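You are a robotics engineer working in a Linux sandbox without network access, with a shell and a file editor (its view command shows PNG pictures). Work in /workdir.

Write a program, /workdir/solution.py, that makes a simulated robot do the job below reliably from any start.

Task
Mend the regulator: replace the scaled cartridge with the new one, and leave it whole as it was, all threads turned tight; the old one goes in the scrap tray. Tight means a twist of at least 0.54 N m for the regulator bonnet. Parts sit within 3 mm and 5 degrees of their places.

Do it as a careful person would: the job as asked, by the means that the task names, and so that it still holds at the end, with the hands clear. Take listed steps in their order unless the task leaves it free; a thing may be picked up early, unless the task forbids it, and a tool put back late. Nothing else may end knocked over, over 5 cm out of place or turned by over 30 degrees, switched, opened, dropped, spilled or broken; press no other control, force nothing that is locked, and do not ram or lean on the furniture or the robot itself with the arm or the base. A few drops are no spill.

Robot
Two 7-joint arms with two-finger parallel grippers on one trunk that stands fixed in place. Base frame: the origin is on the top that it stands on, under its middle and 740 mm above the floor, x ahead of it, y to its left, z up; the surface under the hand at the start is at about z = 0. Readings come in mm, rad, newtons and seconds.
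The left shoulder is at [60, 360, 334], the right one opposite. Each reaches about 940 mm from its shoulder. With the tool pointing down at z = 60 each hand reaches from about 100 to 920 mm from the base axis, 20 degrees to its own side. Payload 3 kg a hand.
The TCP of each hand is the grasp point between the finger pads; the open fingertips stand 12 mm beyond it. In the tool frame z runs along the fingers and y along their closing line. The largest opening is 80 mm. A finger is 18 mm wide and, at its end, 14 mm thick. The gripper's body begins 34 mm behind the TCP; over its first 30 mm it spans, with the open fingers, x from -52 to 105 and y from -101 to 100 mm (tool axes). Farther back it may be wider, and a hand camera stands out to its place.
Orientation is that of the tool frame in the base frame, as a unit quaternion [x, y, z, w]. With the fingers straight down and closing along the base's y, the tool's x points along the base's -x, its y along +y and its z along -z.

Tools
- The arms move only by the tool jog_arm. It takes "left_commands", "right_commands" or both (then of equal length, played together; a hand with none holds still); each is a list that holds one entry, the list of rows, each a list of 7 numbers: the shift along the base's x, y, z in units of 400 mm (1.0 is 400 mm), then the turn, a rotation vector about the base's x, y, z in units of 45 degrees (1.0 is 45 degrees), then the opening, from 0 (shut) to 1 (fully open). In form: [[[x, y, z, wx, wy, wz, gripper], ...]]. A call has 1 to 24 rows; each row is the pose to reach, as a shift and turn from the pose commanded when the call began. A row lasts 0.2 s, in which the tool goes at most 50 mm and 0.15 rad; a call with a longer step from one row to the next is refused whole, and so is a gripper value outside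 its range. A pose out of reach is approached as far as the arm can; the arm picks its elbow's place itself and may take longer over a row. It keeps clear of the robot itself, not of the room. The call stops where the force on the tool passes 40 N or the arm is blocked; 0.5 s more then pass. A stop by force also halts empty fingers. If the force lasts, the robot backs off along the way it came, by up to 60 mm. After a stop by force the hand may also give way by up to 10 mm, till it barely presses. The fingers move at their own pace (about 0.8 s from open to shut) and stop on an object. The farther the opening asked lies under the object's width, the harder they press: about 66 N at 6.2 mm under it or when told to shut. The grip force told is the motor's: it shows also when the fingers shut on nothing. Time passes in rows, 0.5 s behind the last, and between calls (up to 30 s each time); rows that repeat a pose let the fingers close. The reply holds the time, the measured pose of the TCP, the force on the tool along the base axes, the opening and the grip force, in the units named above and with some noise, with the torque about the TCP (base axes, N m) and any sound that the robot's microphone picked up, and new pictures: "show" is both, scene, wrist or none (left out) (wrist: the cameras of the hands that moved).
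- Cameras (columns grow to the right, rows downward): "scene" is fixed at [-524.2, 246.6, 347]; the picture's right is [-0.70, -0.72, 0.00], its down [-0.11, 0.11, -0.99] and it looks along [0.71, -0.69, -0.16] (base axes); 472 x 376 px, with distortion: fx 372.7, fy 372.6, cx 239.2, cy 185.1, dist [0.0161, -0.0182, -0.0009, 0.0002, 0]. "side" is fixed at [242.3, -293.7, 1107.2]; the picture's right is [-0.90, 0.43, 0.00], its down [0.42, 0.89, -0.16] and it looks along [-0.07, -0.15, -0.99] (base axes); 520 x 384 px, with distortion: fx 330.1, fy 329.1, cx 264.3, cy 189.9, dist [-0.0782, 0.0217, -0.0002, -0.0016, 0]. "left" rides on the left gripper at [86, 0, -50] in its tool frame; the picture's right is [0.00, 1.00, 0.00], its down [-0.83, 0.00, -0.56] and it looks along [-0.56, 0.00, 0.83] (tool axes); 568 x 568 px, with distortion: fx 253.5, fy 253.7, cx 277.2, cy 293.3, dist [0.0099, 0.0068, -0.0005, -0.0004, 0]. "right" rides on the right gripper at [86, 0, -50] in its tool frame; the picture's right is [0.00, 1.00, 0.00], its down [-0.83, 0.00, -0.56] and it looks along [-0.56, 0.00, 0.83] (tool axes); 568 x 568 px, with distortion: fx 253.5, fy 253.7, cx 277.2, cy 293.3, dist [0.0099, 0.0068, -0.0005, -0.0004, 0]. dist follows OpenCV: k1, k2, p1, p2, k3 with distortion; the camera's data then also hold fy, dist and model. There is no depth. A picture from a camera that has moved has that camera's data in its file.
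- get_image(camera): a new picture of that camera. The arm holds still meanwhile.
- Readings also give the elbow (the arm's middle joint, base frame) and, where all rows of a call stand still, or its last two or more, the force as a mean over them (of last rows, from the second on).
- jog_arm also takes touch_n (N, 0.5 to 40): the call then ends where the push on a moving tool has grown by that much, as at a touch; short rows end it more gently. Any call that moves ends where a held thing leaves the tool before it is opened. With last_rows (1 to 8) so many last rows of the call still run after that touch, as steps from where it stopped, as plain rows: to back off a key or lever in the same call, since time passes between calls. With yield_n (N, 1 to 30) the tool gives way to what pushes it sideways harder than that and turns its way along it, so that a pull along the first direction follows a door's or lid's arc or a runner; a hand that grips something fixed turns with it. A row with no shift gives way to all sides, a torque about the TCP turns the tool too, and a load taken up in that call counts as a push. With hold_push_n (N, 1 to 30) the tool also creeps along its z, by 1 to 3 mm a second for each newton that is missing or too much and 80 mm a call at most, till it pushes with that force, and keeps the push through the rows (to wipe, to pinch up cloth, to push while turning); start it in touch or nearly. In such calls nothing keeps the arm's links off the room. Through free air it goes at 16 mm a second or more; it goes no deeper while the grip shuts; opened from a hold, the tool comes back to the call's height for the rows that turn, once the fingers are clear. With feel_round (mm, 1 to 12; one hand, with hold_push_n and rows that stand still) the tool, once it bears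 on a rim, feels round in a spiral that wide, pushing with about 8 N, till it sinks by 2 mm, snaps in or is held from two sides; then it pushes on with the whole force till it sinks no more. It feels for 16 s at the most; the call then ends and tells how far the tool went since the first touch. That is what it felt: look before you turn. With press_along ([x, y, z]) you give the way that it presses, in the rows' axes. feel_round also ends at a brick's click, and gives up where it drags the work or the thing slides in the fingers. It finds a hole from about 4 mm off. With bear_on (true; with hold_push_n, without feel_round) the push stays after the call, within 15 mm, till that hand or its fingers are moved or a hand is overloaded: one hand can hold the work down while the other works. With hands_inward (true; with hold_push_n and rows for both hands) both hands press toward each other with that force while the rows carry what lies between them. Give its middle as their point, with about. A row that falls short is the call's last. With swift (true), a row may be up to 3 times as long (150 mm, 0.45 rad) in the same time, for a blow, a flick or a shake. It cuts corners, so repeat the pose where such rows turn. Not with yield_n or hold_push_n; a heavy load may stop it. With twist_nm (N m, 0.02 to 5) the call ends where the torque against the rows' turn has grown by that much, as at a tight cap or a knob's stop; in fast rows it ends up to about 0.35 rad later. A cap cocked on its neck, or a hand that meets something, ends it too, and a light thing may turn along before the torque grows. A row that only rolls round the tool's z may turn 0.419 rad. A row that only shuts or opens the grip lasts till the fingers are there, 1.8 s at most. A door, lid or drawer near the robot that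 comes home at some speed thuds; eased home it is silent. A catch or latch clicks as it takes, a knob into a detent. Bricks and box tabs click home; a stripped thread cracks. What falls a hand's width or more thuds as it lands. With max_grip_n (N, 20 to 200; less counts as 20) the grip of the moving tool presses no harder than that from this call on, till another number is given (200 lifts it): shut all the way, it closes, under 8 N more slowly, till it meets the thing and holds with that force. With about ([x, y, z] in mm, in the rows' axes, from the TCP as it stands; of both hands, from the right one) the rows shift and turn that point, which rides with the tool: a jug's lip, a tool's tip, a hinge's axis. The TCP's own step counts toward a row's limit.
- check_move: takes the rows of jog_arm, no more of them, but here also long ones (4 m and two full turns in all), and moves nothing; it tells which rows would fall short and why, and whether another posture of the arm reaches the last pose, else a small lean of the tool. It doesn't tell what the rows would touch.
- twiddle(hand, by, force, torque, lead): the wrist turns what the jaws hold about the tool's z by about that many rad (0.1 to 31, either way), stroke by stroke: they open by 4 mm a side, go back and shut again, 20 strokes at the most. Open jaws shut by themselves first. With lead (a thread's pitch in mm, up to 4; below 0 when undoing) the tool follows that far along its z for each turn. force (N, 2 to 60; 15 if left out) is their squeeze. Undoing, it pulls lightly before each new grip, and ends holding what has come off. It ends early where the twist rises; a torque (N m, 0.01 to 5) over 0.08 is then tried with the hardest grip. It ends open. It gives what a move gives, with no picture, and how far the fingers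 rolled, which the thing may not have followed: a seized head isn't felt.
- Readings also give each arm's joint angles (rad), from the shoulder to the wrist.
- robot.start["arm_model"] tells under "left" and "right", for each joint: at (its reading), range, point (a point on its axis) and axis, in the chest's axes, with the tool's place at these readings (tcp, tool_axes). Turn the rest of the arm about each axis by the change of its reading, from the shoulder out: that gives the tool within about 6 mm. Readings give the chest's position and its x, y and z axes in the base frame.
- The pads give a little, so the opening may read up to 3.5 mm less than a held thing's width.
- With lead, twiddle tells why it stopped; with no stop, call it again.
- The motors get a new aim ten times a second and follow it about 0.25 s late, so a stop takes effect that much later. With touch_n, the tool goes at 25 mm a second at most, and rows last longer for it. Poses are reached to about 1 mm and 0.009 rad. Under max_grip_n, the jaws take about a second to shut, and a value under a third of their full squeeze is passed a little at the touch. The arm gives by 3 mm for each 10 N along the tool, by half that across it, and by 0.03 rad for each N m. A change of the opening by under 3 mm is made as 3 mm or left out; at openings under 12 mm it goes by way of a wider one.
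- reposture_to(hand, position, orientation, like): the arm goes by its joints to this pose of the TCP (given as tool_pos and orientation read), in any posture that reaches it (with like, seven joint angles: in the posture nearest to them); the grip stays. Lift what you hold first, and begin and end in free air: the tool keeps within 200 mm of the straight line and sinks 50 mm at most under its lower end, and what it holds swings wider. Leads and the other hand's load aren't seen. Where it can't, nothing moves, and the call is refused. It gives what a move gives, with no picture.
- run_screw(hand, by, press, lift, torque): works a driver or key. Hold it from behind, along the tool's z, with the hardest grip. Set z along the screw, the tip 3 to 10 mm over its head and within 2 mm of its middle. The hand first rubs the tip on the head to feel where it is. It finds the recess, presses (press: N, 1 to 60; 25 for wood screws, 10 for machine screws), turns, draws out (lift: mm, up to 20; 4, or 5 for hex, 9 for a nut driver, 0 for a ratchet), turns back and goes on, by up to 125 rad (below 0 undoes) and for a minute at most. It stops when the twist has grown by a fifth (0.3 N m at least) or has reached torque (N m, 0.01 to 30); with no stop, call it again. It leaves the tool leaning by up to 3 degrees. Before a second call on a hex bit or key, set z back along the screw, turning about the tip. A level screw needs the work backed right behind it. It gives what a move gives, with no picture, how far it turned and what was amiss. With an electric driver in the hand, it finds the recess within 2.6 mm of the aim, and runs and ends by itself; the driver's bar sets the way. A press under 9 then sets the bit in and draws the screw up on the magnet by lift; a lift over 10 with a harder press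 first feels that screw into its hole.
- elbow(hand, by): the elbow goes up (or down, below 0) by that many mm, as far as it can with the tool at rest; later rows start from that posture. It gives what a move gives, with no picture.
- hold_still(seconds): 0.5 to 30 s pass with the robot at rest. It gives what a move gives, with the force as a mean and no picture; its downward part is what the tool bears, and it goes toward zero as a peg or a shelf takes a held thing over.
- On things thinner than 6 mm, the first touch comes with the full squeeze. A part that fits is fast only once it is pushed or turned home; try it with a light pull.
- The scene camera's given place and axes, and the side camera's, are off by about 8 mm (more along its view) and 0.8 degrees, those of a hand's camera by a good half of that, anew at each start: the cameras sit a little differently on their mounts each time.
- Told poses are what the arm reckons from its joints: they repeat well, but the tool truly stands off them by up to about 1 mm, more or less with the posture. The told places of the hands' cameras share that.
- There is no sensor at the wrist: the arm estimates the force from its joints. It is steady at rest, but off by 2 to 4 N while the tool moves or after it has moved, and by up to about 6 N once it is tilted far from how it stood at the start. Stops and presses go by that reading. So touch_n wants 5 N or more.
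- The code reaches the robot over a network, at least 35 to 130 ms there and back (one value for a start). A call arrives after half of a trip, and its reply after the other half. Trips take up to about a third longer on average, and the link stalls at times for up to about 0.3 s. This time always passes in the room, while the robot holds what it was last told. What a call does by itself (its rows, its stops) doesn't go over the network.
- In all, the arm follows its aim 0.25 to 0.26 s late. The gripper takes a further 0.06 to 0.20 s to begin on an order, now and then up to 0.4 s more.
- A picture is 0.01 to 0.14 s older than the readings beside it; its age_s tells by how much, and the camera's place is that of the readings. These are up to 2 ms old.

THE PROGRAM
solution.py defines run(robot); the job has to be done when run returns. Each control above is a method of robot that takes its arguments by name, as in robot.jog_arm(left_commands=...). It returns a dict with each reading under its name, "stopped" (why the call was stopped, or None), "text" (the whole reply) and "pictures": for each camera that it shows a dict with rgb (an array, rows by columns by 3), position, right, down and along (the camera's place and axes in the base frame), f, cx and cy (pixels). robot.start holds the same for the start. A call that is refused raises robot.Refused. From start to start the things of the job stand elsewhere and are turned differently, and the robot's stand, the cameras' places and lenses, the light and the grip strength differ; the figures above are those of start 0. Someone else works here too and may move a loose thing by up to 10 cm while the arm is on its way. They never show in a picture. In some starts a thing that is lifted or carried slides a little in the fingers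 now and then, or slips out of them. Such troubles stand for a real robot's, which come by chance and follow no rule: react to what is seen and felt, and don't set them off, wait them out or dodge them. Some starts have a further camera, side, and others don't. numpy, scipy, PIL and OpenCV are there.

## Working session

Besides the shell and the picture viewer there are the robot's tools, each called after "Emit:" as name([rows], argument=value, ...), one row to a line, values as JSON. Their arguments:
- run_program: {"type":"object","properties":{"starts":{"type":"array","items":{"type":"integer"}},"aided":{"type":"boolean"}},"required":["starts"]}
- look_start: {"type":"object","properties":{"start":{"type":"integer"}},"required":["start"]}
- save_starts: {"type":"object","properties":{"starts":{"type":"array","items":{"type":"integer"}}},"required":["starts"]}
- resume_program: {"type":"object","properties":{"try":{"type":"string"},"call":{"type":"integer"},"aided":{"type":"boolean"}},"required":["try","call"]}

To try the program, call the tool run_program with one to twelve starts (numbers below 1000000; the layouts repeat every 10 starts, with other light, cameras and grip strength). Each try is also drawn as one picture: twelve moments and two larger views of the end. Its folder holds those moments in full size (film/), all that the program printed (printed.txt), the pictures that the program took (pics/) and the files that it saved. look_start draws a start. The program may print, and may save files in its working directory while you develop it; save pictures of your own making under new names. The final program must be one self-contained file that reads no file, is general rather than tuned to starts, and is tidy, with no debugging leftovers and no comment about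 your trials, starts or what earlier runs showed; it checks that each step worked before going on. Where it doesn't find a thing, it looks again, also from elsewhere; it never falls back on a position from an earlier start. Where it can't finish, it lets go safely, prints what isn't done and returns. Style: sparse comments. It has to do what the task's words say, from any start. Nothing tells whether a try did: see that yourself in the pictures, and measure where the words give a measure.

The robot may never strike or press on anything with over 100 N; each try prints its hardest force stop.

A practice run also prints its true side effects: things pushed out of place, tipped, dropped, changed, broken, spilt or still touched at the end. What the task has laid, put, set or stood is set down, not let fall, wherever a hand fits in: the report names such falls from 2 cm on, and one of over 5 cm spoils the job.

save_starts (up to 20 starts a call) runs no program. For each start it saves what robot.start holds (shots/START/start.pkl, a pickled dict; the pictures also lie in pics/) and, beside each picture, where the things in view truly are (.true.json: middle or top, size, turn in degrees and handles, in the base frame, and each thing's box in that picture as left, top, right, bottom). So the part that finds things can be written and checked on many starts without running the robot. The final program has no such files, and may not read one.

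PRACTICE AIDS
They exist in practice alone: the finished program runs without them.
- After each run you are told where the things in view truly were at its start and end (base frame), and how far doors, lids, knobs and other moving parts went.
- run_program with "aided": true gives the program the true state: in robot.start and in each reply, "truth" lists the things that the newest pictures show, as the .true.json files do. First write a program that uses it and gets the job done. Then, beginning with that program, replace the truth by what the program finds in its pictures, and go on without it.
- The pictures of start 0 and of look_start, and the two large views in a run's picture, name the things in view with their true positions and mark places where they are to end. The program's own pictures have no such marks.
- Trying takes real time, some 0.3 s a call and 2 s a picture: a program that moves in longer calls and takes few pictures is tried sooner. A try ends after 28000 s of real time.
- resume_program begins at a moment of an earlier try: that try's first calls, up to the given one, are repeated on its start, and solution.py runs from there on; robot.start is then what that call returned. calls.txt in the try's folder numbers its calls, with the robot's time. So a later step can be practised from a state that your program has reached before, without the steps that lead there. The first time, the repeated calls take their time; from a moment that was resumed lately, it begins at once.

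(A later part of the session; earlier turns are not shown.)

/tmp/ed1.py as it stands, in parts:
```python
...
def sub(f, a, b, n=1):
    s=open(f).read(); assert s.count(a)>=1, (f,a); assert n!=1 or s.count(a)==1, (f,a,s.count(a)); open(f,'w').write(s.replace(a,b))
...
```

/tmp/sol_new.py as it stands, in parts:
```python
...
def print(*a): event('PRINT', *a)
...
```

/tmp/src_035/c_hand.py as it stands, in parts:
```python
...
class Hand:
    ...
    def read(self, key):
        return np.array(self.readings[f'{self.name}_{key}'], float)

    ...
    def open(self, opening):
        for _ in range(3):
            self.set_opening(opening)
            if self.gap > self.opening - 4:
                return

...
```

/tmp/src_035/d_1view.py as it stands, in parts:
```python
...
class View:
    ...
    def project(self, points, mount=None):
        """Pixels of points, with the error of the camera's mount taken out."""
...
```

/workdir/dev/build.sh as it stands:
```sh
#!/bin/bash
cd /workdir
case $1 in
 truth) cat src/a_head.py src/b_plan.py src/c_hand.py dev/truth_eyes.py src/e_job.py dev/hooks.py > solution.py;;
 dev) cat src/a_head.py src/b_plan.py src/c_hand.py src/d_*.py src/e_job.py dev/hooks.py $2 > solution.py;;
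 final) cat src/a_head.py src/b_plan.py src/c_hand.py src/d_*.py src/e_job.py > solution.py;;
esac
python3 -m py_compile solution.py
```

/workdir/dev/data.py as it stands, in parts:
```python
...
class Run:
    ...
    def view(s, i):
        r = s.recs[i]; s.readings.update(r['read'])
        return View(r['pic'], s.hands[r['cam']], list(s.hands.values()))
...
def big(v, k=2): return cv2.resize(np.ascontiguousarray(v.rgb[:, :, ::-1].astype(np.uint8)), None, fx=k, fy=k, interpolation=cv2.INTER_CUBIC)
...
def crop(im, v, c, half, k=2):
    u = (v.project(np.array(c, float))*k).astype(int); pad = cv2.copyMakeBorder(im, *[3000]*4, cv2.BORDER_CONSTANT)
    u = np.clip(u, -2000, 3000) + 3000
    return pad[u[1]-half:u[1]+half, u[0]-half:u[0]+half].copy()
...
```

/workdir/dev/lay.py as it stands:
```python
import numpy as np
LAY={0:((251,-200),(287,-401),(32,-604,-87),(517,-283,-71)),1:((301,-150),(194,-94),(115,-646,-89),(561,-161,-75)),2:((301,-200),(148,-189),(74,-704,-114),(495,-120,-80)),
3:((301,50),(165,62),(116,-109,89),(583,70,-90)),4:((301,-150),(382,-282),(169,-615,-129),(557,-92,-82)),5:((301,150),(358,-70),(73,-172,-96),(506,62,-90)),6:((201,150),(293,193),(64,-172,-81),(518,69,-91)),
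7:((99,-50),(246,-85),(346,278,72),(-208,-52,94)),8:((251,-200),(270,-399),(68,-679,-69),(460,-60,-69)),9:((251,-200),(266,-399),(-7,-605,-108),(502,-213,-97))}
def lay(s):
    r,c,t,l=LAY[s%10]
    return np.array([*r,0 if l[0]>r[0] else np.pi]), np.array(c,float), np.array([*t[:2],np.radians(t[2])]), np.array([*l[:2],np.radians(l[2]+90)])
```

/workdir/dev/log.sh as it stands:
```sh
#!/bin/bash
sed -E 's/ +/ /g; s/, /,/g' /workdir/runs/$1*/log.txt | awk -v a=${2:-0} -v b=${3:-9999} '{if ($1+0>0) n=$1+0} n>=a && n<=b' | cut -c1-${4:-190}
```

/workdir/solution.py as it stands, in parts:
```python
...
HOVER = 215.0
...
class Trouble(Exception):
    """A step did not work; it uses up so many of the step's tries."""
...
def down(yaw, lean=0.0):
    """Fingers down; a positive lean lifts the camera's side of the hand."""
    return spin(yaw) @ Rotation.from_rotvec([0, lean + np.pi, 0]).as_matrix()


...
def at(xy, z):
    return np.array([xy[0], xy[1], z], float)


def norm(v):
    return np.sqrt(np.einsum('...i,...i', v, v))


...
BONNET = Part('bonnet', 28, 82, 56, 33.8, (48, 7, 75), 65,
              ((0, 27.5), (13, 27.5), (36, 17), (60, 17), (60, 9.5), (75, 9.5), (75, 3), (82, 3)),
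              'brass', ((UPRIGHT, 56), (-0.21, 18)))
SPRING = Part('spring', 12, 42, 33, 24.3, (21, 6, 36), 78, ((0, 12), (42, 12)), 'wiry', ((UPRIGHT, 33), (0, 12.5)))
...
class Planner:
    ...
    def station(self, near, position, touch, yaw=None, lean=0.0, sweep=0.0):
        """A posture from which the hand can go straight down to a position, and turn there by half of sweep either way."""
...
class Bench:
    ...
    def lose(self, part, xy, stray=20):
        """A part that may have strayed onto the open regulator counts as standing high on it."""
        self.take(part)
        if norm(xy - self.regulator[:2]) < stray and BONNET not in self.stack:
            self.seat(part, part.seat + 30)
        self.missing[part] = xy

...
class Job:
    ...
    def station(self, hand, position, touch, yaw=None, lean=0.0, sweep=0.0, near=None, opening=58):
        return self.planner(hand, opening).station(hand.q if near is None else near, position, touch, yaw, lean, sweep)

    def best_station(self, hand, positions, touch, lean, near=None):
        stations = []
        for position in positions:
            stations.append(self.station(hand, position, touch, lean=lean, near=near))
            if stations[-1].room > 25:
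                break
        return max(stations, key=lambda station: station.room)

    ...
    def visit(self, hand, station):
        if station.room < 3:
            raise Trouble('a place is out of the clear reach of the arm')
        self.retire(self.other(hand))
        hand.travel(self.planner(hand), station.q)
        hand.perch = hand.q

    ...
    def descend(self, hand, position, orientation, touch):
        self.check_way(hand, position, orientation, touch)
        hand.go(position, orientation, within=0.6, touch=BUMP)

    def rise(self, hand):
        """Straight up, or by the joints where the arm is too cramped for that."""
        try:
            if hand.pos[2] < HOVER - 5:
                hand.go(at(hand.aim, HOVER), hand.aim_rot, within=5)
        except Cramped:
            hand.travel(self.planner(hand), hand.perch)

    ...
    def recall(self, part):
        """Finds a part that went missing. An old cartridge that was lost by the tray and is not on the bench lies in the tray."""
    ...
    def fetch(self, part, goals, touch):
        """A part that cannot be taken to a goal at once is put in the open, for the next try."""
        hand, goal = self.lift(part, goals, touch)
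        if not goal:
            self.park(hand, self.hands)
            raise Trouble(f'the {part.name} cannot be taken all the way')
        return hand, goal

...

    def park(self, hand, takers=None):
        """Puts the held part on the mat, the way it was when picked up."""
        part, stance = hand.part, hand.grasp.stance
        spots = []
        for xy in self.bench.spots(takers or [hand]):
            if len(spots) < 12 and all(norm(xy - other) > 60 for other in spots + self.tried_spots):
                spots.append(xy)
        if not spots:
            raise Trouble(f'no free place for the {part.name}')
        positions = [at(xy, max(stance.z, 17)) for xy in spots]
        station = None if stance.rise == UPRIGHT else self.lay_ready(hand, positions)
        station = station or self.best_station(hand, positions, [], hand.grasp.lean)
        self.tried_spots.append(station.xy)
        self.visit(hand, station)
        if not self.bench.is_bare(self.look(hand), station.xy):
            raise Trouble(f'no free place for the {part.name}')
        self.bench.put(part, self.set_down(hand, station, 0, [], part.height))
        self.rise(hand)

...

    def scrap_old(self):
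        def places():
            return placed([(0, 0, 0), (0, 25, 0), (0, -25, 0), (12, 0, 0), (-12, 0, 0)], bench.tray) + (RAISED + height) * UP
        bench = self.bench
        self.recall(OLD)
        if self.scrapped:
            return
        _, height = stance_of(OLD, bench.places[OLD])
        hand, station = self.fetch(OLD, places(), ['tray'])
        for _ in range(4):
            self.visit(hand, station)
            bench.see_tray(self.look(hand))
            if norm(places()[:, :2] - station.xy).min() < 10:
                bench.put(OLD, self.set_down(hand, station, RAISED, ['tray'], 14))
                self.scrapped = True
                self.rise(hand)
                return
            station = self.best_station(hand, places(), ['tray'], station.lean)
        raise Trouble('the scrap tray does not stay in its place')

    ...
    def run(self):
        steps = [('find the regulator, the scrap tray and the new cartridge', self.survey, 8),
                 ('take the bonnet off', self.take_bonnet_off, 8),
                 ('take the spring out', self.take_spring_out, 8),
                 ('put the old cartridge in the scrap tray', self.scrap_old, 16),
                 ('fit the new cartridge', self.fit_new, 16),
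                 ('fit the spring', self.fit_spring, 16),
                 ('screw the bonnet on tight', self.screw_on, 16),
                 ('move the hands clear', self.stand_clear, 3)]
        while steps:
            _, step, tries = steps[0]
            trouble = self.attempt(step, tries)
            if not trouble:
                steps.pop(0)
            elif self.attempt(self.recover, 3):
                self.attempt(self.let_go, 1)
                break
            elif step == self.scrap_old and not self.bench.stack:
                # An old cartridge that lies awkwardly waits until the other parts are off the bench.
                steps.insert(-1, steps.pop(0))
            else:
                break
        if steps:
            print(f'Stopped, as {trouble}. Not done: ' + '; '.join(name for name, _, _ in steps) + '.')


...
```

View /workdir/runs/044_start244/film.png

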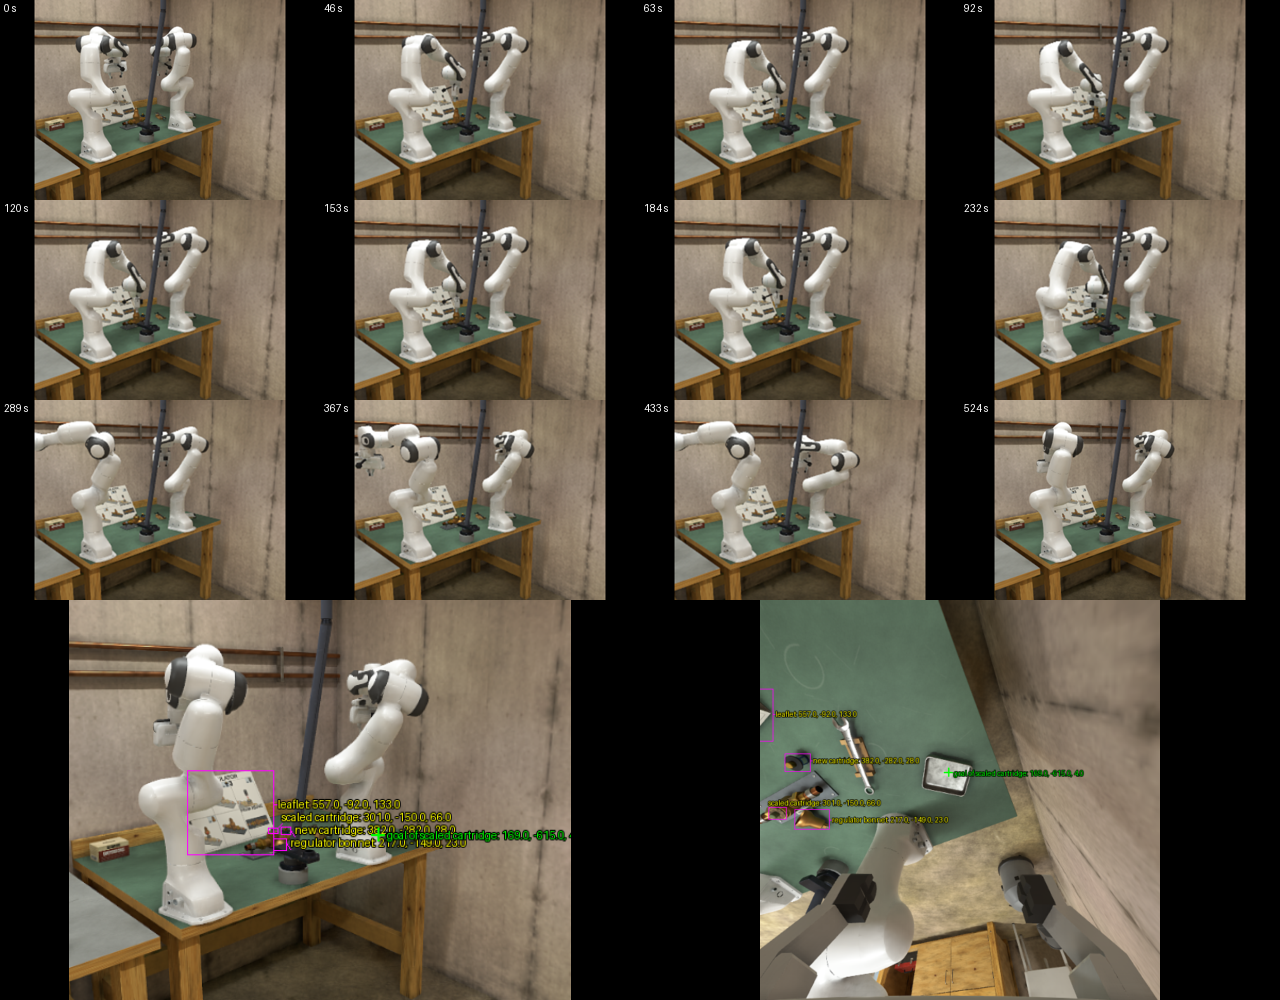

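```bash
cd /workdir; cat dev/data.py; cat src/d_2things.py; ls runs/044_start244/pics | head -20; ls runs/044_start244/film
```

```text
import sys, glob, pickle, time, re, types, numpy as np
sys.path.insert(0,'/workdir/dev')
import os
SRC=os.environ.get('SRC','/workdir/src')
for _f in ['a_head','b_plan','c_hand']+[x.split('/')[-1][:-3] for x in sorted(glob.glob(SRC+'/d_*.py'))]:
    exec(compile(open(f'{SRC}/{_f}.py').read(), _f, 'exec'))
from lay import lay
np.set_printoptions(precision=2, suppress=True, linewidth=200)
class Run:
    def __init__(s, d, most=60):
        s.d = d; s.n = int(d.split('start')[-1]); s.reg, s.new, s.tray, s.leaf = lay(s.n)
        s.start = pickle.load(open(glob.glob(d+'/p00*.pkl')[0], 'rb'))
        s.readings = dict(s.start); robot = types.SimpleNamespace(start=s.start)
        s.hands = {h: Hand(robot, h, s.readings) for h in ('right', 'left')}
        s.files = sorted([f for f in glob.glob(d+'/p*.pkl') if 'p00' not in f], key=lambda f: int(re.findall(r'p(\d+)\.pkl', f)[0]))
        s.recs = [pickle.load(open(f, 'rb')) for f in s.files[:most]]
    def view(s, i):
        r = s.recs[i]; s.readings.update(r['read'])
        return View(r['pic'], s.hands[r['cam']], list(s.hands.values()))
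    def start_view(s, cam):
        s.readings.update(s.start)
        return View(s.start['pictures'][cam], s.hands[cam], list(s.hands.values()))
    def idx(s, word): return [i for i, r in enumerate(s.recs) if word in r['who']]
    def true(s, i, name):
        for t in s.recs[i]['truth'] or []:
            if name in t['name']: return t
def runs(*pats):
    for p in pats or ('009*', '011*'):
        for d in sorted(glob.glob('/workdir/runs/'+p)): yield Run(d)
def big(v, k=2): return cv2.resize(np.ascontiguousarray(v.rgb[:, :, ::-1].astype(np.uint8)), None, fx=k, fy=k, interpolation=cv2.INTER_CUBIC)
def dots(im, v, pts, col=(0,255,255), k=2, r=1):
    for p in v.project(np.array(pts, float).reshape(-1, 3)):
        if np.isfinite(p).all() and abs(p).max() < 3000: cv2.circle(im, tuple((((p+.5)*k-.5)*16).astype(int)), r*16, col, -1, cv2.LINE_AA, 4)
def crop(im, v, c, half, k=2):
    u = (v.project(np.array(c, float))*k).astype(int); pad = cv2.copyMakeBorder(im, *[3000]*4, cv2.BORDER_CONSTANT)
    u = np.clip(u, -2000, 3000) + 3000
    return pad[u[1]-half:u[1]+half, u[0]-half:u[0]+half].copy()
from mont import mont
def calibrate(r):
    for cam in ('right', 'left'):
        find_mount([r.start_view(cam)] + [r.view(i) for i in r.idx('survey') if r.recs[i]['cam'] == cam])
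def tactile(r):
    L = [l for l in open(r.d + '/log.txt') if 'unscrew>grip' in l]
    P = np.array([eval(re.search(r'\[[^\]]*\]', l).group(0)) for l in L[3:]])
    return P[:, :2].mean(0) if len(P) else np.zeros(2)
def setdowns(r):
    out={}
    try: L=open(r.d+'/log.txt').read().split('\n')
    except: return out
    for l in L:
        if 'park>set_down>feel' in l and 'STOP' in l and not l.startswith('!!'):
            g=float(re.search(r' g ([\d.]+)',l).group(1)); out['bonnet' if g>29 else 'spring']=np.array(eval(re.search(r'\[[^\]]*\]', l).group(0)))[:2]
    return out
def rebuild(r):
    """Bench as the survey gave it."""
    H=list(r.hands.values()); b=Bench(H); f='/tmp/cache_'+r.d.split('/')[-1]+'.pkl'; keys='bare seen top regulator tray leaflet'.split()
    V=[r.start_view(c) for c in ("right","left")]+[r.view(i) for i in r.idx("survey")][:4]; b.V=V
    if os.path.exists(f):
        c=pickle.load(open(f,'rb'))
        for h,m in zip(H,c['mount']): h.mount=m
        for k in keys: setattr(b,k,c[k])
    else:
        calibrate(r); b.read(V); pickle.dump({'mount':[h.mount for h in H],**{k:getattr(b,k) for k in keys}},open(f,'wb'))
    for p in (OLD,SPRING,BONNET): b.seat(p,p.seat)
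    b.put(NEW,Place(r.new,0,UPRIGHT,53.5)); b.note_clutter(V); return b
NAMES={NEW:'new cartridge',OLD:'scaled cartridge',SPRING:'regulator spring',BONNET:'regulator bonnet'}
def sync(r,i,b,target):
    """Puts the parts where they were last truly seen."""
    seen=r.recs[i]['seen']
    for p,nm in NAMES.items():
        b.take(p); t=seen.get(nm)
        if p is target or not t: continue
        c=np.array(t['centre'])
        if norm(c[:2]-b.regulator[:2])<10: b.seat(p,p.seat)
        elif t.get('tilt',0)<20 and c[2]<50: b.put(p,Place(c[:2],0,UPRIGHT,p.hold))
def middle(part,place): return at(place.xy,place.z)+(part.height/2-part.hold)*axis_of(place.yaw,place.rise)


# What the things look like. A look gives, for a view and some poses, groups of points with the layer expected there.

def lattice(xs, ys, z):
    return np.array([(x, y, z) for x in xs for y in ys], float)


def border(half_x, half_y, z, count, share=0.9):
    """Points along the sides of a rectangle, and their outward directions."""
    along = np.linspace(-share, share, count)
    sides = [(lattice([way * half_x], along * half_y, z), (way, 0, 0)) for way in (-1, 1)]
    sides += [(lattice(along[::2] * half_x, [way * half_y], z), (0, way, 0)) for way in (-1, 1)]
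    return np.vstack([points for points, _ in sides]), np.vstack([np.tile(way, (len(points), 1)) for points, way in sides])


def rigid_look(*groups):
    def look(view, poses):
        return [(layer, points @ spin(poses[:, 2]).transpose(0, 2, 1) + (poses * [1, 1, 0])[:, None]) for layer, points in groups]
    return look


def on_leaflet(points):
    """Points of the leaflet's sloping face, given from its middle, upward and sideways."""
    return points[:, :1] * [0.451, 0, 0.892] + points * [0, 1, 0] + [-29, 0, 132.5]


REGULATOR_LOOK = rigid_look(('brass', np.vstack([lattice([0], (-80, -60, -35, 35, 60, 80), 48), np.outer((70, 100, 125), UP)])),
                            ('grey', lattice((-34, 34), (-120, -90, -60, 60, 90, 120), 5)), ('mat', border(56, 146, 3, 7)[0]))
TRAY_LOOK = rigid_look(('grey', border(42, 57, 20, 5)[0]), ('thing', lattice((-20, 20), (-30, 0, 30), 4)),
                       ('mat', border(58, 73, 20, 5)[0]))
LEAFLET_LOOK = rigid_look(('white', on_leaflet(border(135, 197, 0, 7)[0])), ('dull', on_leaflet(border(162, 224, 0, 7)[0])),
                          ('mat', lattice([-112], np.linspace(-200, 200, 7), 0)))


def plate_rim(view, pose):
    points, outward = border(45, 130, 5, 40, 0.96)
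    points, outward = placed(points, pose), outward @ spin(pose[2]).T
    points[((view.origin - points) * outward).sum(1) > 0, 2] = 0
    return points, outward


def leaflet_rim(view, pose):
    points, outward = border(148.5, 210, 0, 30)
    return placed(on_leaflet(points), pose), (on_leaflet(points + outward) - on_leaflet(points)) @ spin(pose[2]).T


@lru_cache(None)
def silhouettes(part, distance):
    """Points spread evenly over a part's outline, and their outward directions, for each angle between its axis (x) and the line
    of sight (in the plane of x and y); they are counted from its middle."""
    rings = np.vstack([np.linspace(a, b, int(2 * norm(np.subtract(a, b))) + 2) for a, b in zip(part.profile, part.profile[1:])])
    circle = axis_of(np.arange(120) * TURN / 120, 0)[:, [2, 0, 1]]
    surface = (rings[:, None, :1] - part.height / 2) * [1, 0, 0] + rings[:, None, 1:] * circle
    points, outward = [], []
    for angle in np.arange(0, np.pi + 0.01, SIGHT_STEP):
        plane, shade = np.array([axis_of(angle - UPRIGHT, 0), UP]), np.zeros((400, 600), np.uint8)
        flat = 5 * surface @ plane.T / (1 + surface @ axis_of(angle, 0) / distance)[..., None] + (300, 200)
        for ring in np.int32(np.round(flat)):
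            cv2.fillConvexPoly(shade, ring, 1)
        shade = cv2.morphologyEx(shade, cv2.MORPH_CLOSE, disc(3))
        contour = max(cv2.findContours(shade, cv2.RETR_EXTERNAL, cv2.CHAIN_APPROX_NONE)[0], key=len)[:, 0]
        picks = np.arange(72) * len(contour) // 72
        points.append(surface.reshape(-1, 3)[cKDTree(flat.reshape(-1, 2)).query(contour[picks])[1]])
        outward.append(unit((np.roll(contour, -8, 0) - np.roll(contour, 8, 0))[picks] @ [[0, 1.0], [-1, 0]]) @ plane)
    return np.array(points), np.array(outward)


def round_rim(part, stance, stride=1):
    """A part's outline as a view sees it, and its outward directions; a pose is that of its held point."""
    def rim(view, poses):
        axis = axis_of(poses[..., 2], stance[0])
        middle = poses * [1, 1, 0] + stance[1] * UP + (part.height / 2 - part.hold) * axis
        sight = middle - view.origin
        points, outward = silhouettes(part, min((125, 220, 450), key=lambda distance: abs(np.log(distance / norm(sight).mean()))))
        across = unit(np.cross(sight, axis) + 1e-6 * view.axes[0])
        frame = np.stack([axis, np.cross(axis, across), across], -2)
        angle = np.round(np.arccos(np.clip((unit(sight) * axis).sum(-1), -1, 1)) / SIGHT_STEP).astype(int)
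        return middle[..., None, :] + points[angle, ::stride] @ frame, outward[angle, ::stride] @ frame
    return rim


def round_look(part, stance):
    rim = round_rim(part, stance, 4)

    def look(view, poses):
        points, outward = rim(view, poses)
        core = (points[:, ::3] + 2 * points.mean(1, keepdims=True)) / 3
        groups = [('unknown', np.hstack([points - 3 * outward, core])), (part.colour, points - 4 * outward),
                  ('ground', points + 4 * outward)]
        if part in (NEW, OLD):
            stem = (poses * [1, 1, 0] + stance[1] * UP)[:, None] + 3 * outward[:, ::5]
            groups.append(('brass' if part is NEW else 'plain', stem))
        return groups
    return look


def match(views, look, poses):
    """How well the views together agree with a thing at each of the poses, from 0 to 1."""
    hits = seen = 0
    for view in views:
        groups = [(layer, view.project(points)) for layer, points in look(view, poses)]
        clear = [view.sample(view.clear, pixels) for _, pixels in groups]
        shown = [view.sample(view.layers[layer], pixels) for layer, pixels in groups]
        hits = hits + np.array([(values * free).mean(1) for values, free in zip(shown, clear)])
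        seen = seen + np.array([free.mean(1) for free in clear])
    return (hits / (seen + 0.15 * np.maximum(1 - seen, 0) + 1e-6)).prod(0) * ramp(seen.mean(0), 0.3, 0.85)


def search(views, look, places, yaws):
    """The best score and pose among these places and yaws."""
    best = 0.0, np.zeros(3)
    for yaw, first in product(yaws, range(0, len(places), 2000)):
        poses = np.insert(np.float64(places[first:first + 2000]), 2, yaw, 1)
        scores = match(views, look, poses)
        best = max(best, (scores.max(), poses[scores.argmax()]), key=lambda found: found[0])
    return best


def grid(centre, reach, step):
    line = np.arange(-reach, reach + 0.1, step)
    return np.stack(np.meshgrid(line + centre[0], line + centre[1], indexing='ij'), -1)


def trace(views, rim, pose, layers, reaches):
    """Fits a thing's pose to the step between two layers at its rim; also gives the share of the rim that agrees."""
    scale = np.array([1, 1, 50, 1.0])
    start = state = np.r_[pose, 0] * scale
    for reach in reaches:
        pose = (state / scale)[:3]
        rims = [rim(view, pose) for view in views]
        own = [(points - at(pose, 0)) @ spin(pose[2]) for points, _ in rims]
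        found = [view.edges(*seen, reach, *layers) for view, seen in zip(views, rims)]
        weights = np.concatenate([weights for _, _, weights in found])

        def misses(state):
            return np.concatenate([((view.project(placed(points, state / scale)) - pixels) * ways).sum(1) + state[3]
                                   for view, points, (pixels, ways, _) in zip(views, own, found)])

        def costs(state):
            return np.r_[weights * np.arcsinh(misses(state) / max(0.7, reach / 4)), (state - start) / [20, 20, 20, 1]]
        state = least_squares(costs, state, loss='soft_l1').x
    return (state / scale)[:3], np.mean(weights * (abs(misses(state)) < 2))


def find_part(views, part, stances, places, yaws):
    """The best score and Place for a part, with its held point over one of these places."""
    best = 0.0, None
    near = [cv2.dilate(view.layers['unknown'] * view.clear, disc(1 + 22 * view.scale)) for view in views]
    for stance in stances:
        upright, points = stance[0] == UPRIGHT, np.insert(places, 2, stance[1], 1)[:, None]
        likely = places[np.max([view.sample(image, view.project(points))[:, 0] for view, image in zip(views, near)], 0) > 0.7]
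        look = round_look(part, stance)
        score, pose = search(views, look, likely, [0] if upright else yaws)
        if score > 0.15:
            turns = [0] if upright else pose[2] + np.linspace(-0.2, 0.2, 7)
            score, pose = search(views, look, grid(pose, 4, 1).reshape(-1, 2), turns)
        if score > best[0]:
            best = score, Place(pose[:2], pose[2], *stance)
    return best
000_left.json
000_left.png
000_right.json
000_right.png
000_scene.json
000_scene.png
000_side.json
000_side.png
003_right.json
003_right.png
006_right.json
006_right.png
009_left.json
009_left.png
012_left.json
012_left.png
016_left.json
016_left.png
019_left.json
019_left.png
00_0s.png
01_46s.png
02_63s.png
03_92s.png
04_120s.png
05_153s.png
06_184s.png
07_232s.png
08_289s.png
09_367s.png
10_433s.png
11_524s.png
```

```bash
cd /workdir; cat dev/mont.py; cat > /tmp/v244.py <<'E'
exec(open('/workdir/dev/data.py').read())
r=Run('/workdir/runs/044_start244')
ims=[]
for i in range(6,37):
    v=r.view(i); u=v.project(np.array([217,-149,23.]))
    if np.isfinite(u).all() and (u>20).all() and (u<548).all():
        im=crop(big(v,4),v,[217,-149,23],150,4); cv2.putText(im,str(i+1),(5,20),0,0.7,(0,255,255),2); ims.append(im)
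print(len(ims))
while len(ims)%5: ims.append(ims[0]*0)
cv2.imwrite('/workdir/view/s244.png',np.vstack([np.hstack(ims[k:k+5]) for k in range(0,min(len(ims),15),5)]))
E
python3 /tmp/v244.py
```

```text
import sys, cv2, numpy as np, pickle, os
def load(f):
    if f.endswith('.pkl'): return pickle.load(open(f,'rb'))['pic']['rgb'][:,:,::-1].copy()
    return cv2.imread(f)
def mont(ims, out, cols=3, size=None, labels=None):
    hs=max(i.shape[0] for i in ims); ws=max(i.shape[1] for i in ims)
    cells=[]
    for k,i in enumerate(ims):
        c=np.zeros((hs,ws,3),np.uint8); c[:i.shape[0],:i.shape[1]]=i
        if size: c=cv2.resize(c,(size,int(size*hs/ws)),interpolation=cv2.INTER_CUBIC if size>ws else cv2.INTER_AREA)
        if labels: cv2.putText(c,labels[k],(3,16),0,0.55,(0,255,255),1,cv2.LINE_AA)
        cells.append(c)
    while len(cells)%cols: cells.append(np.zeros_like(cells[0]))
    cv2.imwrite(out,np.vstack([np.hstack(cells[i:i+cols]) for i in range(0,len(cells),cols)]))
if __name__=='__main__':
    out,cols,size=sys.argv[1],int(sys.argv[2]),int(sys.argv[3]); fs=sys.argv[4:]
    mont([load(f) for f in fs],out,cols,size or None,['/'.join(f.split('/')[-3:]).replace('/pics','')[-34:] for f in fs])
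31
```

View /workdir/view/s244.png

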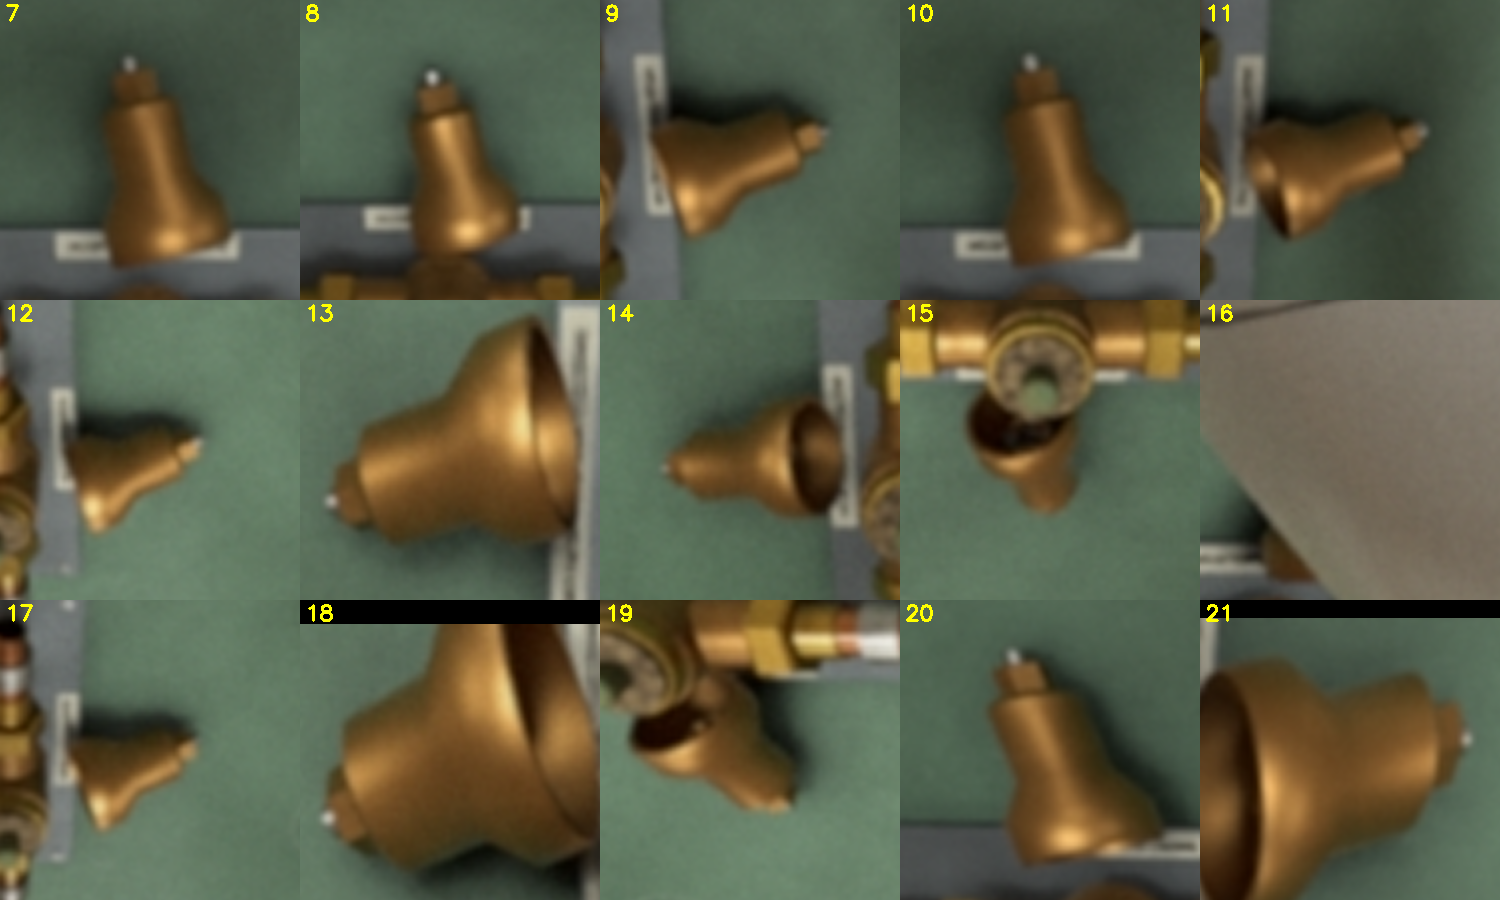

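```bash
cd /workdir; cat /tmp/ed1.py; sed -n 150,308p src/b_plan.py
```

```text
import re
def sub(f, a, b, n=1):
    s=open(f).read(); assert s.count(a)>=1, (f,a); assert n!=1 or s.count(a)==1, (f,a,s.count(a)); open(f,'w').write(s.replace(a,b))
A,B,C,D1,D2,D3,J=['/workdir/src/'+x for x in 'a_head.py b_plan.py c_hand.py d_1view.py d_2things.py d_3bench.py e_job.py'.split()]
def between(f,a,b,new):
    s=open(f).read(); i=s.index(a); j=s.index(b,i) if b else len(s); open(f,'w').write(s[:i]+new+s[j:])
    return union(pillar(origin, 56, 85), box(origin, (-112, -37, 60), (57, 37, 114)), rod((0, 0, 100), (-180, 0, 1000), 24),
                 box(origin, (-300, -130, 900), (-40, 130, 1200)), *feet)


def line(a, b):
    return np.linspace(a, b, int(abs(b - a).max() / 0.04) + 2)


def grow(tree, aim, clear):
    branch = tree[np.argmin(norm(np.array([branch[-1] for branch in tree]) - aim))]
    steps = line(branch[-1], aim)
    reach = np.cumprod(clear(steps)).sum()
    if reach < min(4, len(steps)):
        return None
    tree.append(branch + [steps[reach - 1 if reach == len(steps) else reach - 2]])
    return tree[-1]


def shorten(way, clear):
    dense = np.vstack([np.linspace(a, b, 4, endpoint=False) for a, b in zip(way, way[1:])] + [way[-1]])
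    short, i = [dense[0]], 0
    while i < len(dense) - 1:
        i = next((j for j in range(len(dense) - 1, i + 1, -1) if clear(line(dense[i], dense[j])).all()), i + 1)
        short.append(dense[i])
    return short


Station = namedtuple('Station', 'q xy yaw lean sweep room')


class Planner:
    """Finds postures and joint paths for one arm that keep clear of the room and the other arm; slack cuts the margins."""

    def __init__(self, arm, shapes, other, opening, loaded, slack):
        self.arm, self.opening, self.loaded, self.slack = arm, opening, loaded, slack
        bases = [rod(at(each.shoulder, 70), at(each.shoulder, 150), 94) for each in (arm, other[0])]
        self.shapes = {**shapes, 'bases': union(*bases)}
        self.used = ~arm.load | loaded
        self.others = other[0].balls(other[1])[0][~other[0].load], other[0].radius[~other[0].load]

    def gaps(self, balls, touch):
        """Clearance of the arm's balls from the room. At work the hand may come close to the bench and to the things named in
        touch, and the fingers and their load feel their way past the others."""
        arm = self.arm
        gaps = {name: shape(balls) - arm.radius for name, shape in self.shapes.items()}
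        gaps['bench'] = balls[..., 2] - arm.radius - (75 if touch is None else np.array([75] * 6 + [25, 0])[arm.link])
        if touch is None:
            return np.min(list(gaps.values()), 0)
        for name in gaps.keys() & {'bench', *touch}:
            gaps[name] = np.where(arm.finger, np.inf, gaps[name] * np.where(arm.link == 7, 4, 1))
        return np.where(arm.load, np.inf, np.min(list(gaps.values()), 0) + 10 * arm.finger)

    def hand_room(self, position, orientation, touch):
        """Clearance of the hand alone on its way down to a pose."""
        arm = self.arm
        balls = position + (arm.ball + self.opening * arm.spread - arm.tcp) @ arm.tool @ orientation.T
        gaps = self.gaps(balls + np.arange(0, 90, 10)[:, None, None] * UP, touch)
        return gaps[:, self.used & (arm.link == 7)].min() + self.slack

    def room(self, q, touch=None):
        """Clearance of the postures q from the room, the other arm, the arm itself and its joints' limits."""
        arm = self.arm
        balls = arm.balls(q, self.opening)
        centres, radii = self.others
        squares = (balls ** 2).sum(-1)[..., None] + (centres ** 2).sum(-1) - 2 * balls @ centres.T
        gaps = np.minimum(self.gaps(balls, touch), (np.sqrt(abs(squares)) - radii).min(-1) - arm.radius - 22)
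        gaps -= np.where(arm.link < 6, 12, 0)
        if 'walls' in self.shapes:
            # With the upper arm near level, the robot may put the elbow far from where it is asked to.
            swing = arm.elbow_room + 110 * ramp(abs(np.atleast_2d(q)[:, 1:2]), 1.25, 1.55)
            gaps = np.minimum(gaps, np.where(arm.link < 5, self.shapes['walls'](balls) - arm.radius - swing, np.inf))
        gap = gaps[:, self.used & (arm.link > 1)].min(1)
        a, b = arm.pairs
        own = (norm(balls[:, a] - balls[:, b]) - arm.radius[a] - arm.radius[b])[:, self.used[b]].min(1)
        limits = np.minimum(q - arm.low, arm.high - q).reshape(-1, 7).min(1)
        return np.minimum(np.minimum(gap, own) + self.slack, 250 * limits)

    def follow(self, q, poses, touch):
        """Clearance and ease of straight moves through the poses, and the postures at their end."""
        room, ease = self.room(q, touch), np.inf
        for position, orientation in poses:
            ahead, miss = self.arm.solve(q, position, orientation, 4)
            room = np.minimum(room, self.room(ahead, touch))
            jump = abs(ahead - q)[:, :6].max(1)
            ease = np.minimum(ease, np.min([200 - 200 * miss, 130 - 200 * jump, 250 * self.arm.agility(ahead) - 18], 0))
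            q = ahead
        return room, ease, q

    def seeds(self, position, count):
        arm = self.arm
        q = RANDOM.normal([0, 0, 0, 2.2, 0, 1.2, -0.8], [0.9, 0.7, 0.9, 0.5, 0.9, 0.5, 1.5], (count, 7))
        aim = position - arm.shoulder
        q[:, 0] += np.arctan2(aim[1], aim[0]) * np.sign(arm.axis[0, 2])
        return np.clip(q, arm.low + 0.1, arm.high - 0.1)

    def best(self, near, position, yaw, lean, judge):
        """Evolves postures for a position, and the yaw if none is given; gives the best with its yaw and its room by judge."""
        arm, loose = self.arm, yaw is None
        q = np.vstack([self.seeds(position, 260), near + RANDOM.normal(0, 0.2, (60, 7))])
        yaws = RANDOM.uniform(-np.pi, np.pi, len(q)) if loose else np.full(len(q), yaw)
        pool = []
        for spread, rounds in ((0.3, 25), (0.2, 9), (0.12, 7), (0.06, 6), (0, 6)):
            q, miss = arm.solve(q, position, down(yaws, lean), rounds)
            q, yaws = q[miss < 0.5], yaws[miss < 0.5]
            if len(q):
                room = judge(q, yaws)
                merit = np.minimum(room, 35) + 0.05 * np.minimum(room, 90) - 2.5 * norm((q - near) * [1, 1, 1, 1, 1, 1, 0.4])
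                pool = sorted(pool + list(zip(merit, q, yaws, room)), key=lambda entry: -entry[0])[:24]
            if not pool:
                return near, 0.0, -np.inf
            parents = [pool[i % len(pool)] for i in range(96)]
            q = np.array([entry[1] for entry in parents]) + RANDOM.normal(0, spread, (96, 7))
            yaws = np.array([entry[2] for entry in parents]) + RANDOM.normal(0, spread * loose, 96)
        return pool[0][1:]

    def station(self, near, position, touch, yaw=None, lean=0.0, sweep=0.0):
        """A posture from which the hand can go straight down to a position, and turn there by half of sweep either way."""
        def judge(q, yaws):
            *rooms, bottom = self.follow(q, [(between, down(yaws, lean)) for between in np.linspace(top, position, 5)[1:]], touch)
            for way in (-0.5, 0.5) if sweep else ():
                turns = way * np.linspace(0, sweep, int(sweep / 0.7) + 2)[1:]
                rooms += self.follow(bottom, [(position, down(yaws + turn)) for turn in turns], touch)[:2]
            return np.min([self.room(q), *rooms], 0)
        top = at(position, max(position[2], HOVER))
        q, yaw, room = self.best(near, top, yaw, lean, judge)
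        return Station(q, position[:2], yaw, lean, sweep, room)

    def path(self, start, goal):
        """Joint waypoints from start to goal. A load goes the straight way where it can, else the shortest of a few."""
        ends = np.array([start, goal])
        rooms = self.room(ends)
        for margin, tries in ((22, 0),) * self.loaded + ((32, 150), (20, 300), (8, 1000)):
            def clear(q):
                near_an_end = (rooms - 40 / margin + margin * abs(q[:, None] - ends).max(2)).min(1)
                return self.room(q) >= np.minimum(margin, near_an_end)
            if clear(line(start, goal)).all():
                return [goal]
            way = self.detour(start, goal, clear, tries)
            if way:
                ways = filter(None, [way] + [self.detour(start, goal, clear, tries // 2) for _ in range(5 * self.loaded)])
                return min(ways, key=self.length)[1:]
        raise Trouble('no clear path for the arm')

    def length(self, way):
        places = self.arm.motion(np.vstack([line(a, b) for a, b in zip(way, way[1:])]))[0]
        return norm(np.diff(places, axis=0) * [1, 1, 2]).sum()

    def detour(self, start, goal, clear, tries):
        """Grows a tree from each end until the two meet."""
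        trees = [[[start]], [[goal]]]
        for n in range(tries):
            grown, other = trees[n % 2], trees[1 - n % 2]
            aim = start + RANDOM.uniform() * (goal - start) + RANDOM.normal(0, 0.3 + n / 600, 7)
            branch = grow(grown, np.clip(aim, self.arm.low, self.arm.high), clear)
            meeting = branch and grow(other, branch[-1], clear)
            if meeting and np.allclose(meeting[-1], branch[-1]):
                way = branch + meeting[-2::-1]
                return shorten(way[::-1] if n % 2 else way, clear)
        return None
```

```bash
cd /workdir; for s in 247 249; do echo == $s; dev/log.sh 044_start$s | grep 'screw_on' | grep -v '^!!' | tail -22 | cut -c1-130; done
```

```text
== 247
261 screw_on l t636 [99.1,-49.9,122.2] y106.3 F [1.9,4.5,4.4] T -0.07 g 33.9 
262 screw_on>regrip>open l t638 [99.0,-50.0,121.0] y106.5 F [-0.1,2.8,1.5] T -0.01 g 57.7 
263 screw_on>regrip>go l t641 [98.6,-50.1,121.5] y-150.5 F [0.5,0.4,-0.2] T 0.05 g 57.7 
264 screw_on>regrip>grip l t643 [98.6,-50.2,121.4] y-150.3 F [0.6,0.1,-0.1] T 0.05 g 33.9 
265 screw_on l t648 [99.0,-49.7,120.9] y106.4 F [1.2,2.9,4.8] T 0.0 g 33.9 
266 screw_on>regrip>open l t649 [98.9,-49.4,119.9] y106.4 F [1.0,1.4,1.9] T -0.02 g 58.0 
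267 screw_on>regrip>go l t652 [98.8,-49.9,121.1] y-150.3 F [2.7,2.5,2.0] T 0.03 g 58.0 
268 screw_on>regrip>grip l t654 [98.9,-50.2,121.1] y-150.3 F [2.6,2.8,1.4] T 0.0 g 33.9 
269 screw_on l t656 [99.0,-50.1,120.9] y179.7 F [-0.5,3.0,0.3] T -0.19 g 33.9 STOP
270 screw_on>tighten l t657 [99.0,-50.1,120.9] y178.6 F [-2.2,3.9,1.8] T 0.49 g 33.9 
271 screw_on>tighten l t658 [99.0,-50.1,120.9] y176.6 F [-0.8,1.3,2.0] T 0.38 g 33.9 
272 screw_on>tighten l t659 [99.0,-50.1,120.9] y174.4 F [0.4,0.5,1.7] T 0.79 g 33.9 
273 screw_on>tighten l t660 [99.0,-50.2,120.9] y172.1 F [-1.0,2.0,1.3] T 0.62 g 33.9 
274 screw_on>tighten l t661 [99.0,-50.2,120.9] y170.0 F [1.1,1.0,0.9] T 0.75 g 33.9 
275 screw_on>tighten l t662 [99.0,-50.2,120.8] y167.7 F [-0.3,1.9,0.1] T 0.88 g 33.9 
276 screw_on>tighten l t663 [99.0,-50.2,120.8] y165.4 F [-0.8,1.5,0.4] T 0.75 g 33.9 
277 screw_on>tighten l t664 [99.3,-50.2,120.8] y163.3 F [0.9,1.3,2.9] T 1.01 g 33.9 
278 screw_on>tighten l t664 [99.3,-50.3,120.8] y160.9 F [2.9,3.3,1.2] T 0.83 g 33.9 
279 screw_on>tighten l t666 [98.9,-50.2,120.8] y158.5 F [0.1,2.6,2.4] T 0.68 g 34.2 
280 screw_on>tighten l t666 [99.0,-50.2,120.8] y156.1 F [1.4,2.7,0.5] T 0.56 g 34.2 
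281 screw_on>open l t668 [99.0,-50.2,120.8] y154.6 F [1.9,1.0,2.4] T -0.1 g 58.0 
282 screw_on>rise>go l t669 [98.8,-49.4,215.2] y154.6 F [1.6,2.0,1.6] T -0.29 g 58.0 
== 249
237 screw_on>regrip>grip l t618 [250.9,-200.0,122.1] y-134.2 F [0.1,-0.1,1.0] T -0.13 g 34.1 
238 screw_on l t623 [250.9,-200.0,121.7] y167.9 F [-0.4,-1.0,0.2] T 0.07 g 34.1 STOP
239 screw_on>tighten l t624 [250.9,-200.0,121.7] y165.6 F [-0.7,-0.7,0.0] T -0.02 g 34.1 
240 screw_on>tighten l t625 [250.9,-200.0,121.7] y163.4 F [-0.7,-0.6,-0.2] T -0.06 g 34.1 
241 screw_on>tighten l t626 [250.9,-200.0,121.7] y160.8 F [-0.8,-0.2,0.8] T -0.06 g 34.1 
242 screw_on>regrip>open l t627 [250.9,-200.0,121.6] y160.8 F [-0.9,-0.2,0.6] T -0.1 g 58.1 
243 screw_on>regrip>go l t630 [251.5,-200.1,121.1] y-134.6 F [-0.9,-0.8,1.0] T 0.03 g 58.1 
244 screw_on>regrip>grip l t631 [251.3,-199.9,121.0] y-134.6 F [-1.7,0.2,1.2] T 0.03 g 34.1 
245 screw_on l t633 [251.2,-200.1,120.9] y-154.1 F [-0.3,-0.1,0.9] T -0.52 g 33.9 STOP
246 screw_on>tighten l t634 [251.2,-200.1,120.9] y-154.2 F [-1.0,-0.2,1.1] T 0.45 g 33.9 
247 screw_on>tighten l t635 [251.2,-200.1,120.9] y-156.6 F [-1.1,-1.2,0.9] T 0.49 g 33.9 
248 screw_on>tighten l t636 [251.2,-200.1,120.9] y-158.7 F [-1.2,-1.2,0.8] T 0.74 g 33.9 
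249 screw_on>tighten l t637 [251.2,-200.1,120.9] y-160.9 F [-1.3,-0.7,1.2] T 0.83 g 33.9 
250 screw_on>tighten l t638 [251.4,-200.1,120.9] y-163.0 F [-0.7,-0.9,1.6] T 0.81 g 34.1 
251 screw_on>tighten l t639 [251.7,-200.0,120.9] y-165.7 F [-0.6,-1.2,1.8] T 0.77 g 34.1 
252 screw_on>tighten l t640 [251.8,-200.1,120.9] y-167.9 F [-0.9,-1.0,1.5] T 0.65 g 34.1 
253 screw_on>tighten l t641 [251.7,-200.1,120.9] y-170.6 F [-1.2,-1.0,1.3] T 0.55 g 34.1 
254 screw_on>tighten l t642 [251.8,-200.1,120.9] y-172.9 F [-0.7,-1.6,1.4] T 0.37 g 33.9 
255 screw_on>tighten l t643 [251.9,-200.2,120.9] y-175.3 F [-0.8,-2.1,1.4] T 0.29 g 33.8 
256 screw_on>tighten l t644 [251.5,-200.2,120.9] y-177.0 F [-2.5,-0.3,1.3] T 0.68 g 33.8 
257 screw_on>open l t645 [251.6,-200.4,121.1] y-178.5 F [-1.1,-1.1,1.1] T 0.08 g 57.8 
258 screw_on>rise>go l t647 [250.9,-200.1,215.7] y-178.5 F [-0.7,-1.4,-0.9] T 0.06 g 57.8 
```

```bash
cd /workdir; diff -r src /tmp/src_035 && echo same; cat > /tmp/e50.py <<'E'
exec(open('/tmp/ed1.py').read())
sub(J, '''    def park(self, hand, takers=None):
        """Puts the held part on the mat, the way it was when picked up."""
        part, stance = hand.part, hand.grasp.stance
        spots = []
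        for xy in self.bench.spots(takers or [hand]):
            if len(spots) < 12 and all(norm(xy - other) > 60 for other in spots + self.tried_spots):
                spots.append(xy)
        if not spots:
            raise Trouble(f'no free place for the {part.name}')
        positions = [at(xy, max(stance.z, 17)) for xy in spots]
''', '''    def free_places(self, hands, z):
        spots = []
        for xy in self.bench.spots(hands):
            if len(spots) < 12 and all(norm(xy - other) > 60 for other in spots + self.tried_spots):
                spots.append(xy)
        if not spots:
            raise Trouble('there is no free place on the bench')
        return [at(xy, z) for xy in spots]

    def park(self, hand, takers=None):
        """Puts the held part on the mat, the way it was when picked up."""
        part, stance = hand.part, hand.grasp.stance
        positions = self.free_places(takers or [hand], max(stance.z, 17))
''')
sub(J, '''    def scrap_old(self):
''', '''    def empty_bonnet(self):
        """Tips the bonnet low over the mat, so that a spring in it slides out."""
        self.recall(BONNET)
        hand, _ = self.fetch(BONNET, self.free_places(self.hands, HOVER)[:1], [])
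        leans, low = (hand.grasp.lean, 0.4 * hand.grasp.lean + 0.6 * hand.grasp.final), BONNET.hold + 16
        tipped = self.best_station(hand, self.free_places([hand], low), [], leans[1])
        self.tried_spots.append(tipped.xy)
        self.visit(hand, self.station(hand, at(tipped.xy, low), [], tipped.yaw, leans[0], near=tipped.q))
        for lean in leans:
            self.descend(hand, at(tipped.xy, low), down(tipped.yaw, lean), [])
        self.bench.lose(SPRING, tipped.xy)
        self.rise(hand)
        self.park(hand)

    def scrap_old(self):
''')
sub(J, '''                 ('move the hands clear', self.stand_clear, 3)]
''', '''                 ('move the hands clear', self.stand_clear, 3)]
        resorts = [('look for the spring in the bonnet', self.empty_bonnet, 16)]
''')
sub(J, '''            elif step == self.scrap_old and''', '''            elif SPRING in self.bench.missing and resorts:
                steps.insert(0, resorts.pop())
            elif step == self.scrap_old and''')
E
python3 /tmp/e50.py; dev/build.sh dev; cp solution.py /tmp/dev_045.py
```

```text
same
```

Emit:
run_program(starts=[244])

```text
start 244: the program ran to its end; ended at 925 s after 363 calls; force stops 0; side effects: none; picture: runs/045_start244/film.png
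truly, at the start (base frame, mm): new cartridge middle [382.0, -282.0, 28.0], turned -160.0 degrees; regulator bonnet middle [301.0, -150.0, 106.0], turned -90.0 degrees; scrap tray top [169.0, -615.0, 4.0], turned -129.0 degrees; leaflet middle [557.0, -92.0, 133.0], turned -82.0 degrees; bonnet spanner middle [320.0, -425.0, 22.0], turned -20.0 degrees; tool rest middle [320.0, -425.0, 10.0], turned -20.0 degrees; scrap tray middle [169.0, -615.0, 13.0], turned -129.0 degrees
truly, at the end (base frame, mm): new cartridge middle [301.0, -150.0, 67.0], turned -157.0 degrees; regulator bonnet middle [301.0, -150.0, 106.0], turned -128.0 degrees; scaled cartridge middle [153.0, -635.0, 32.0], turned 155.0 degrees; scrap tray top [169.0, -615.0, 4.0], turned -129.0 degrees
64 onnet_off>unscrew>rise>go stopped in row 4 (left hand): the held thing left the tool; the commanded pose is now the measured one
64 TROUBLE the bonnet slipped out of the fingers
154 TROUBLE the new cartridge has been moved
190 TROUBLE the new cartridge does not go home
227 TROUBLE the new cartridge does not go home
END t925 calls 363 cpu 53
```

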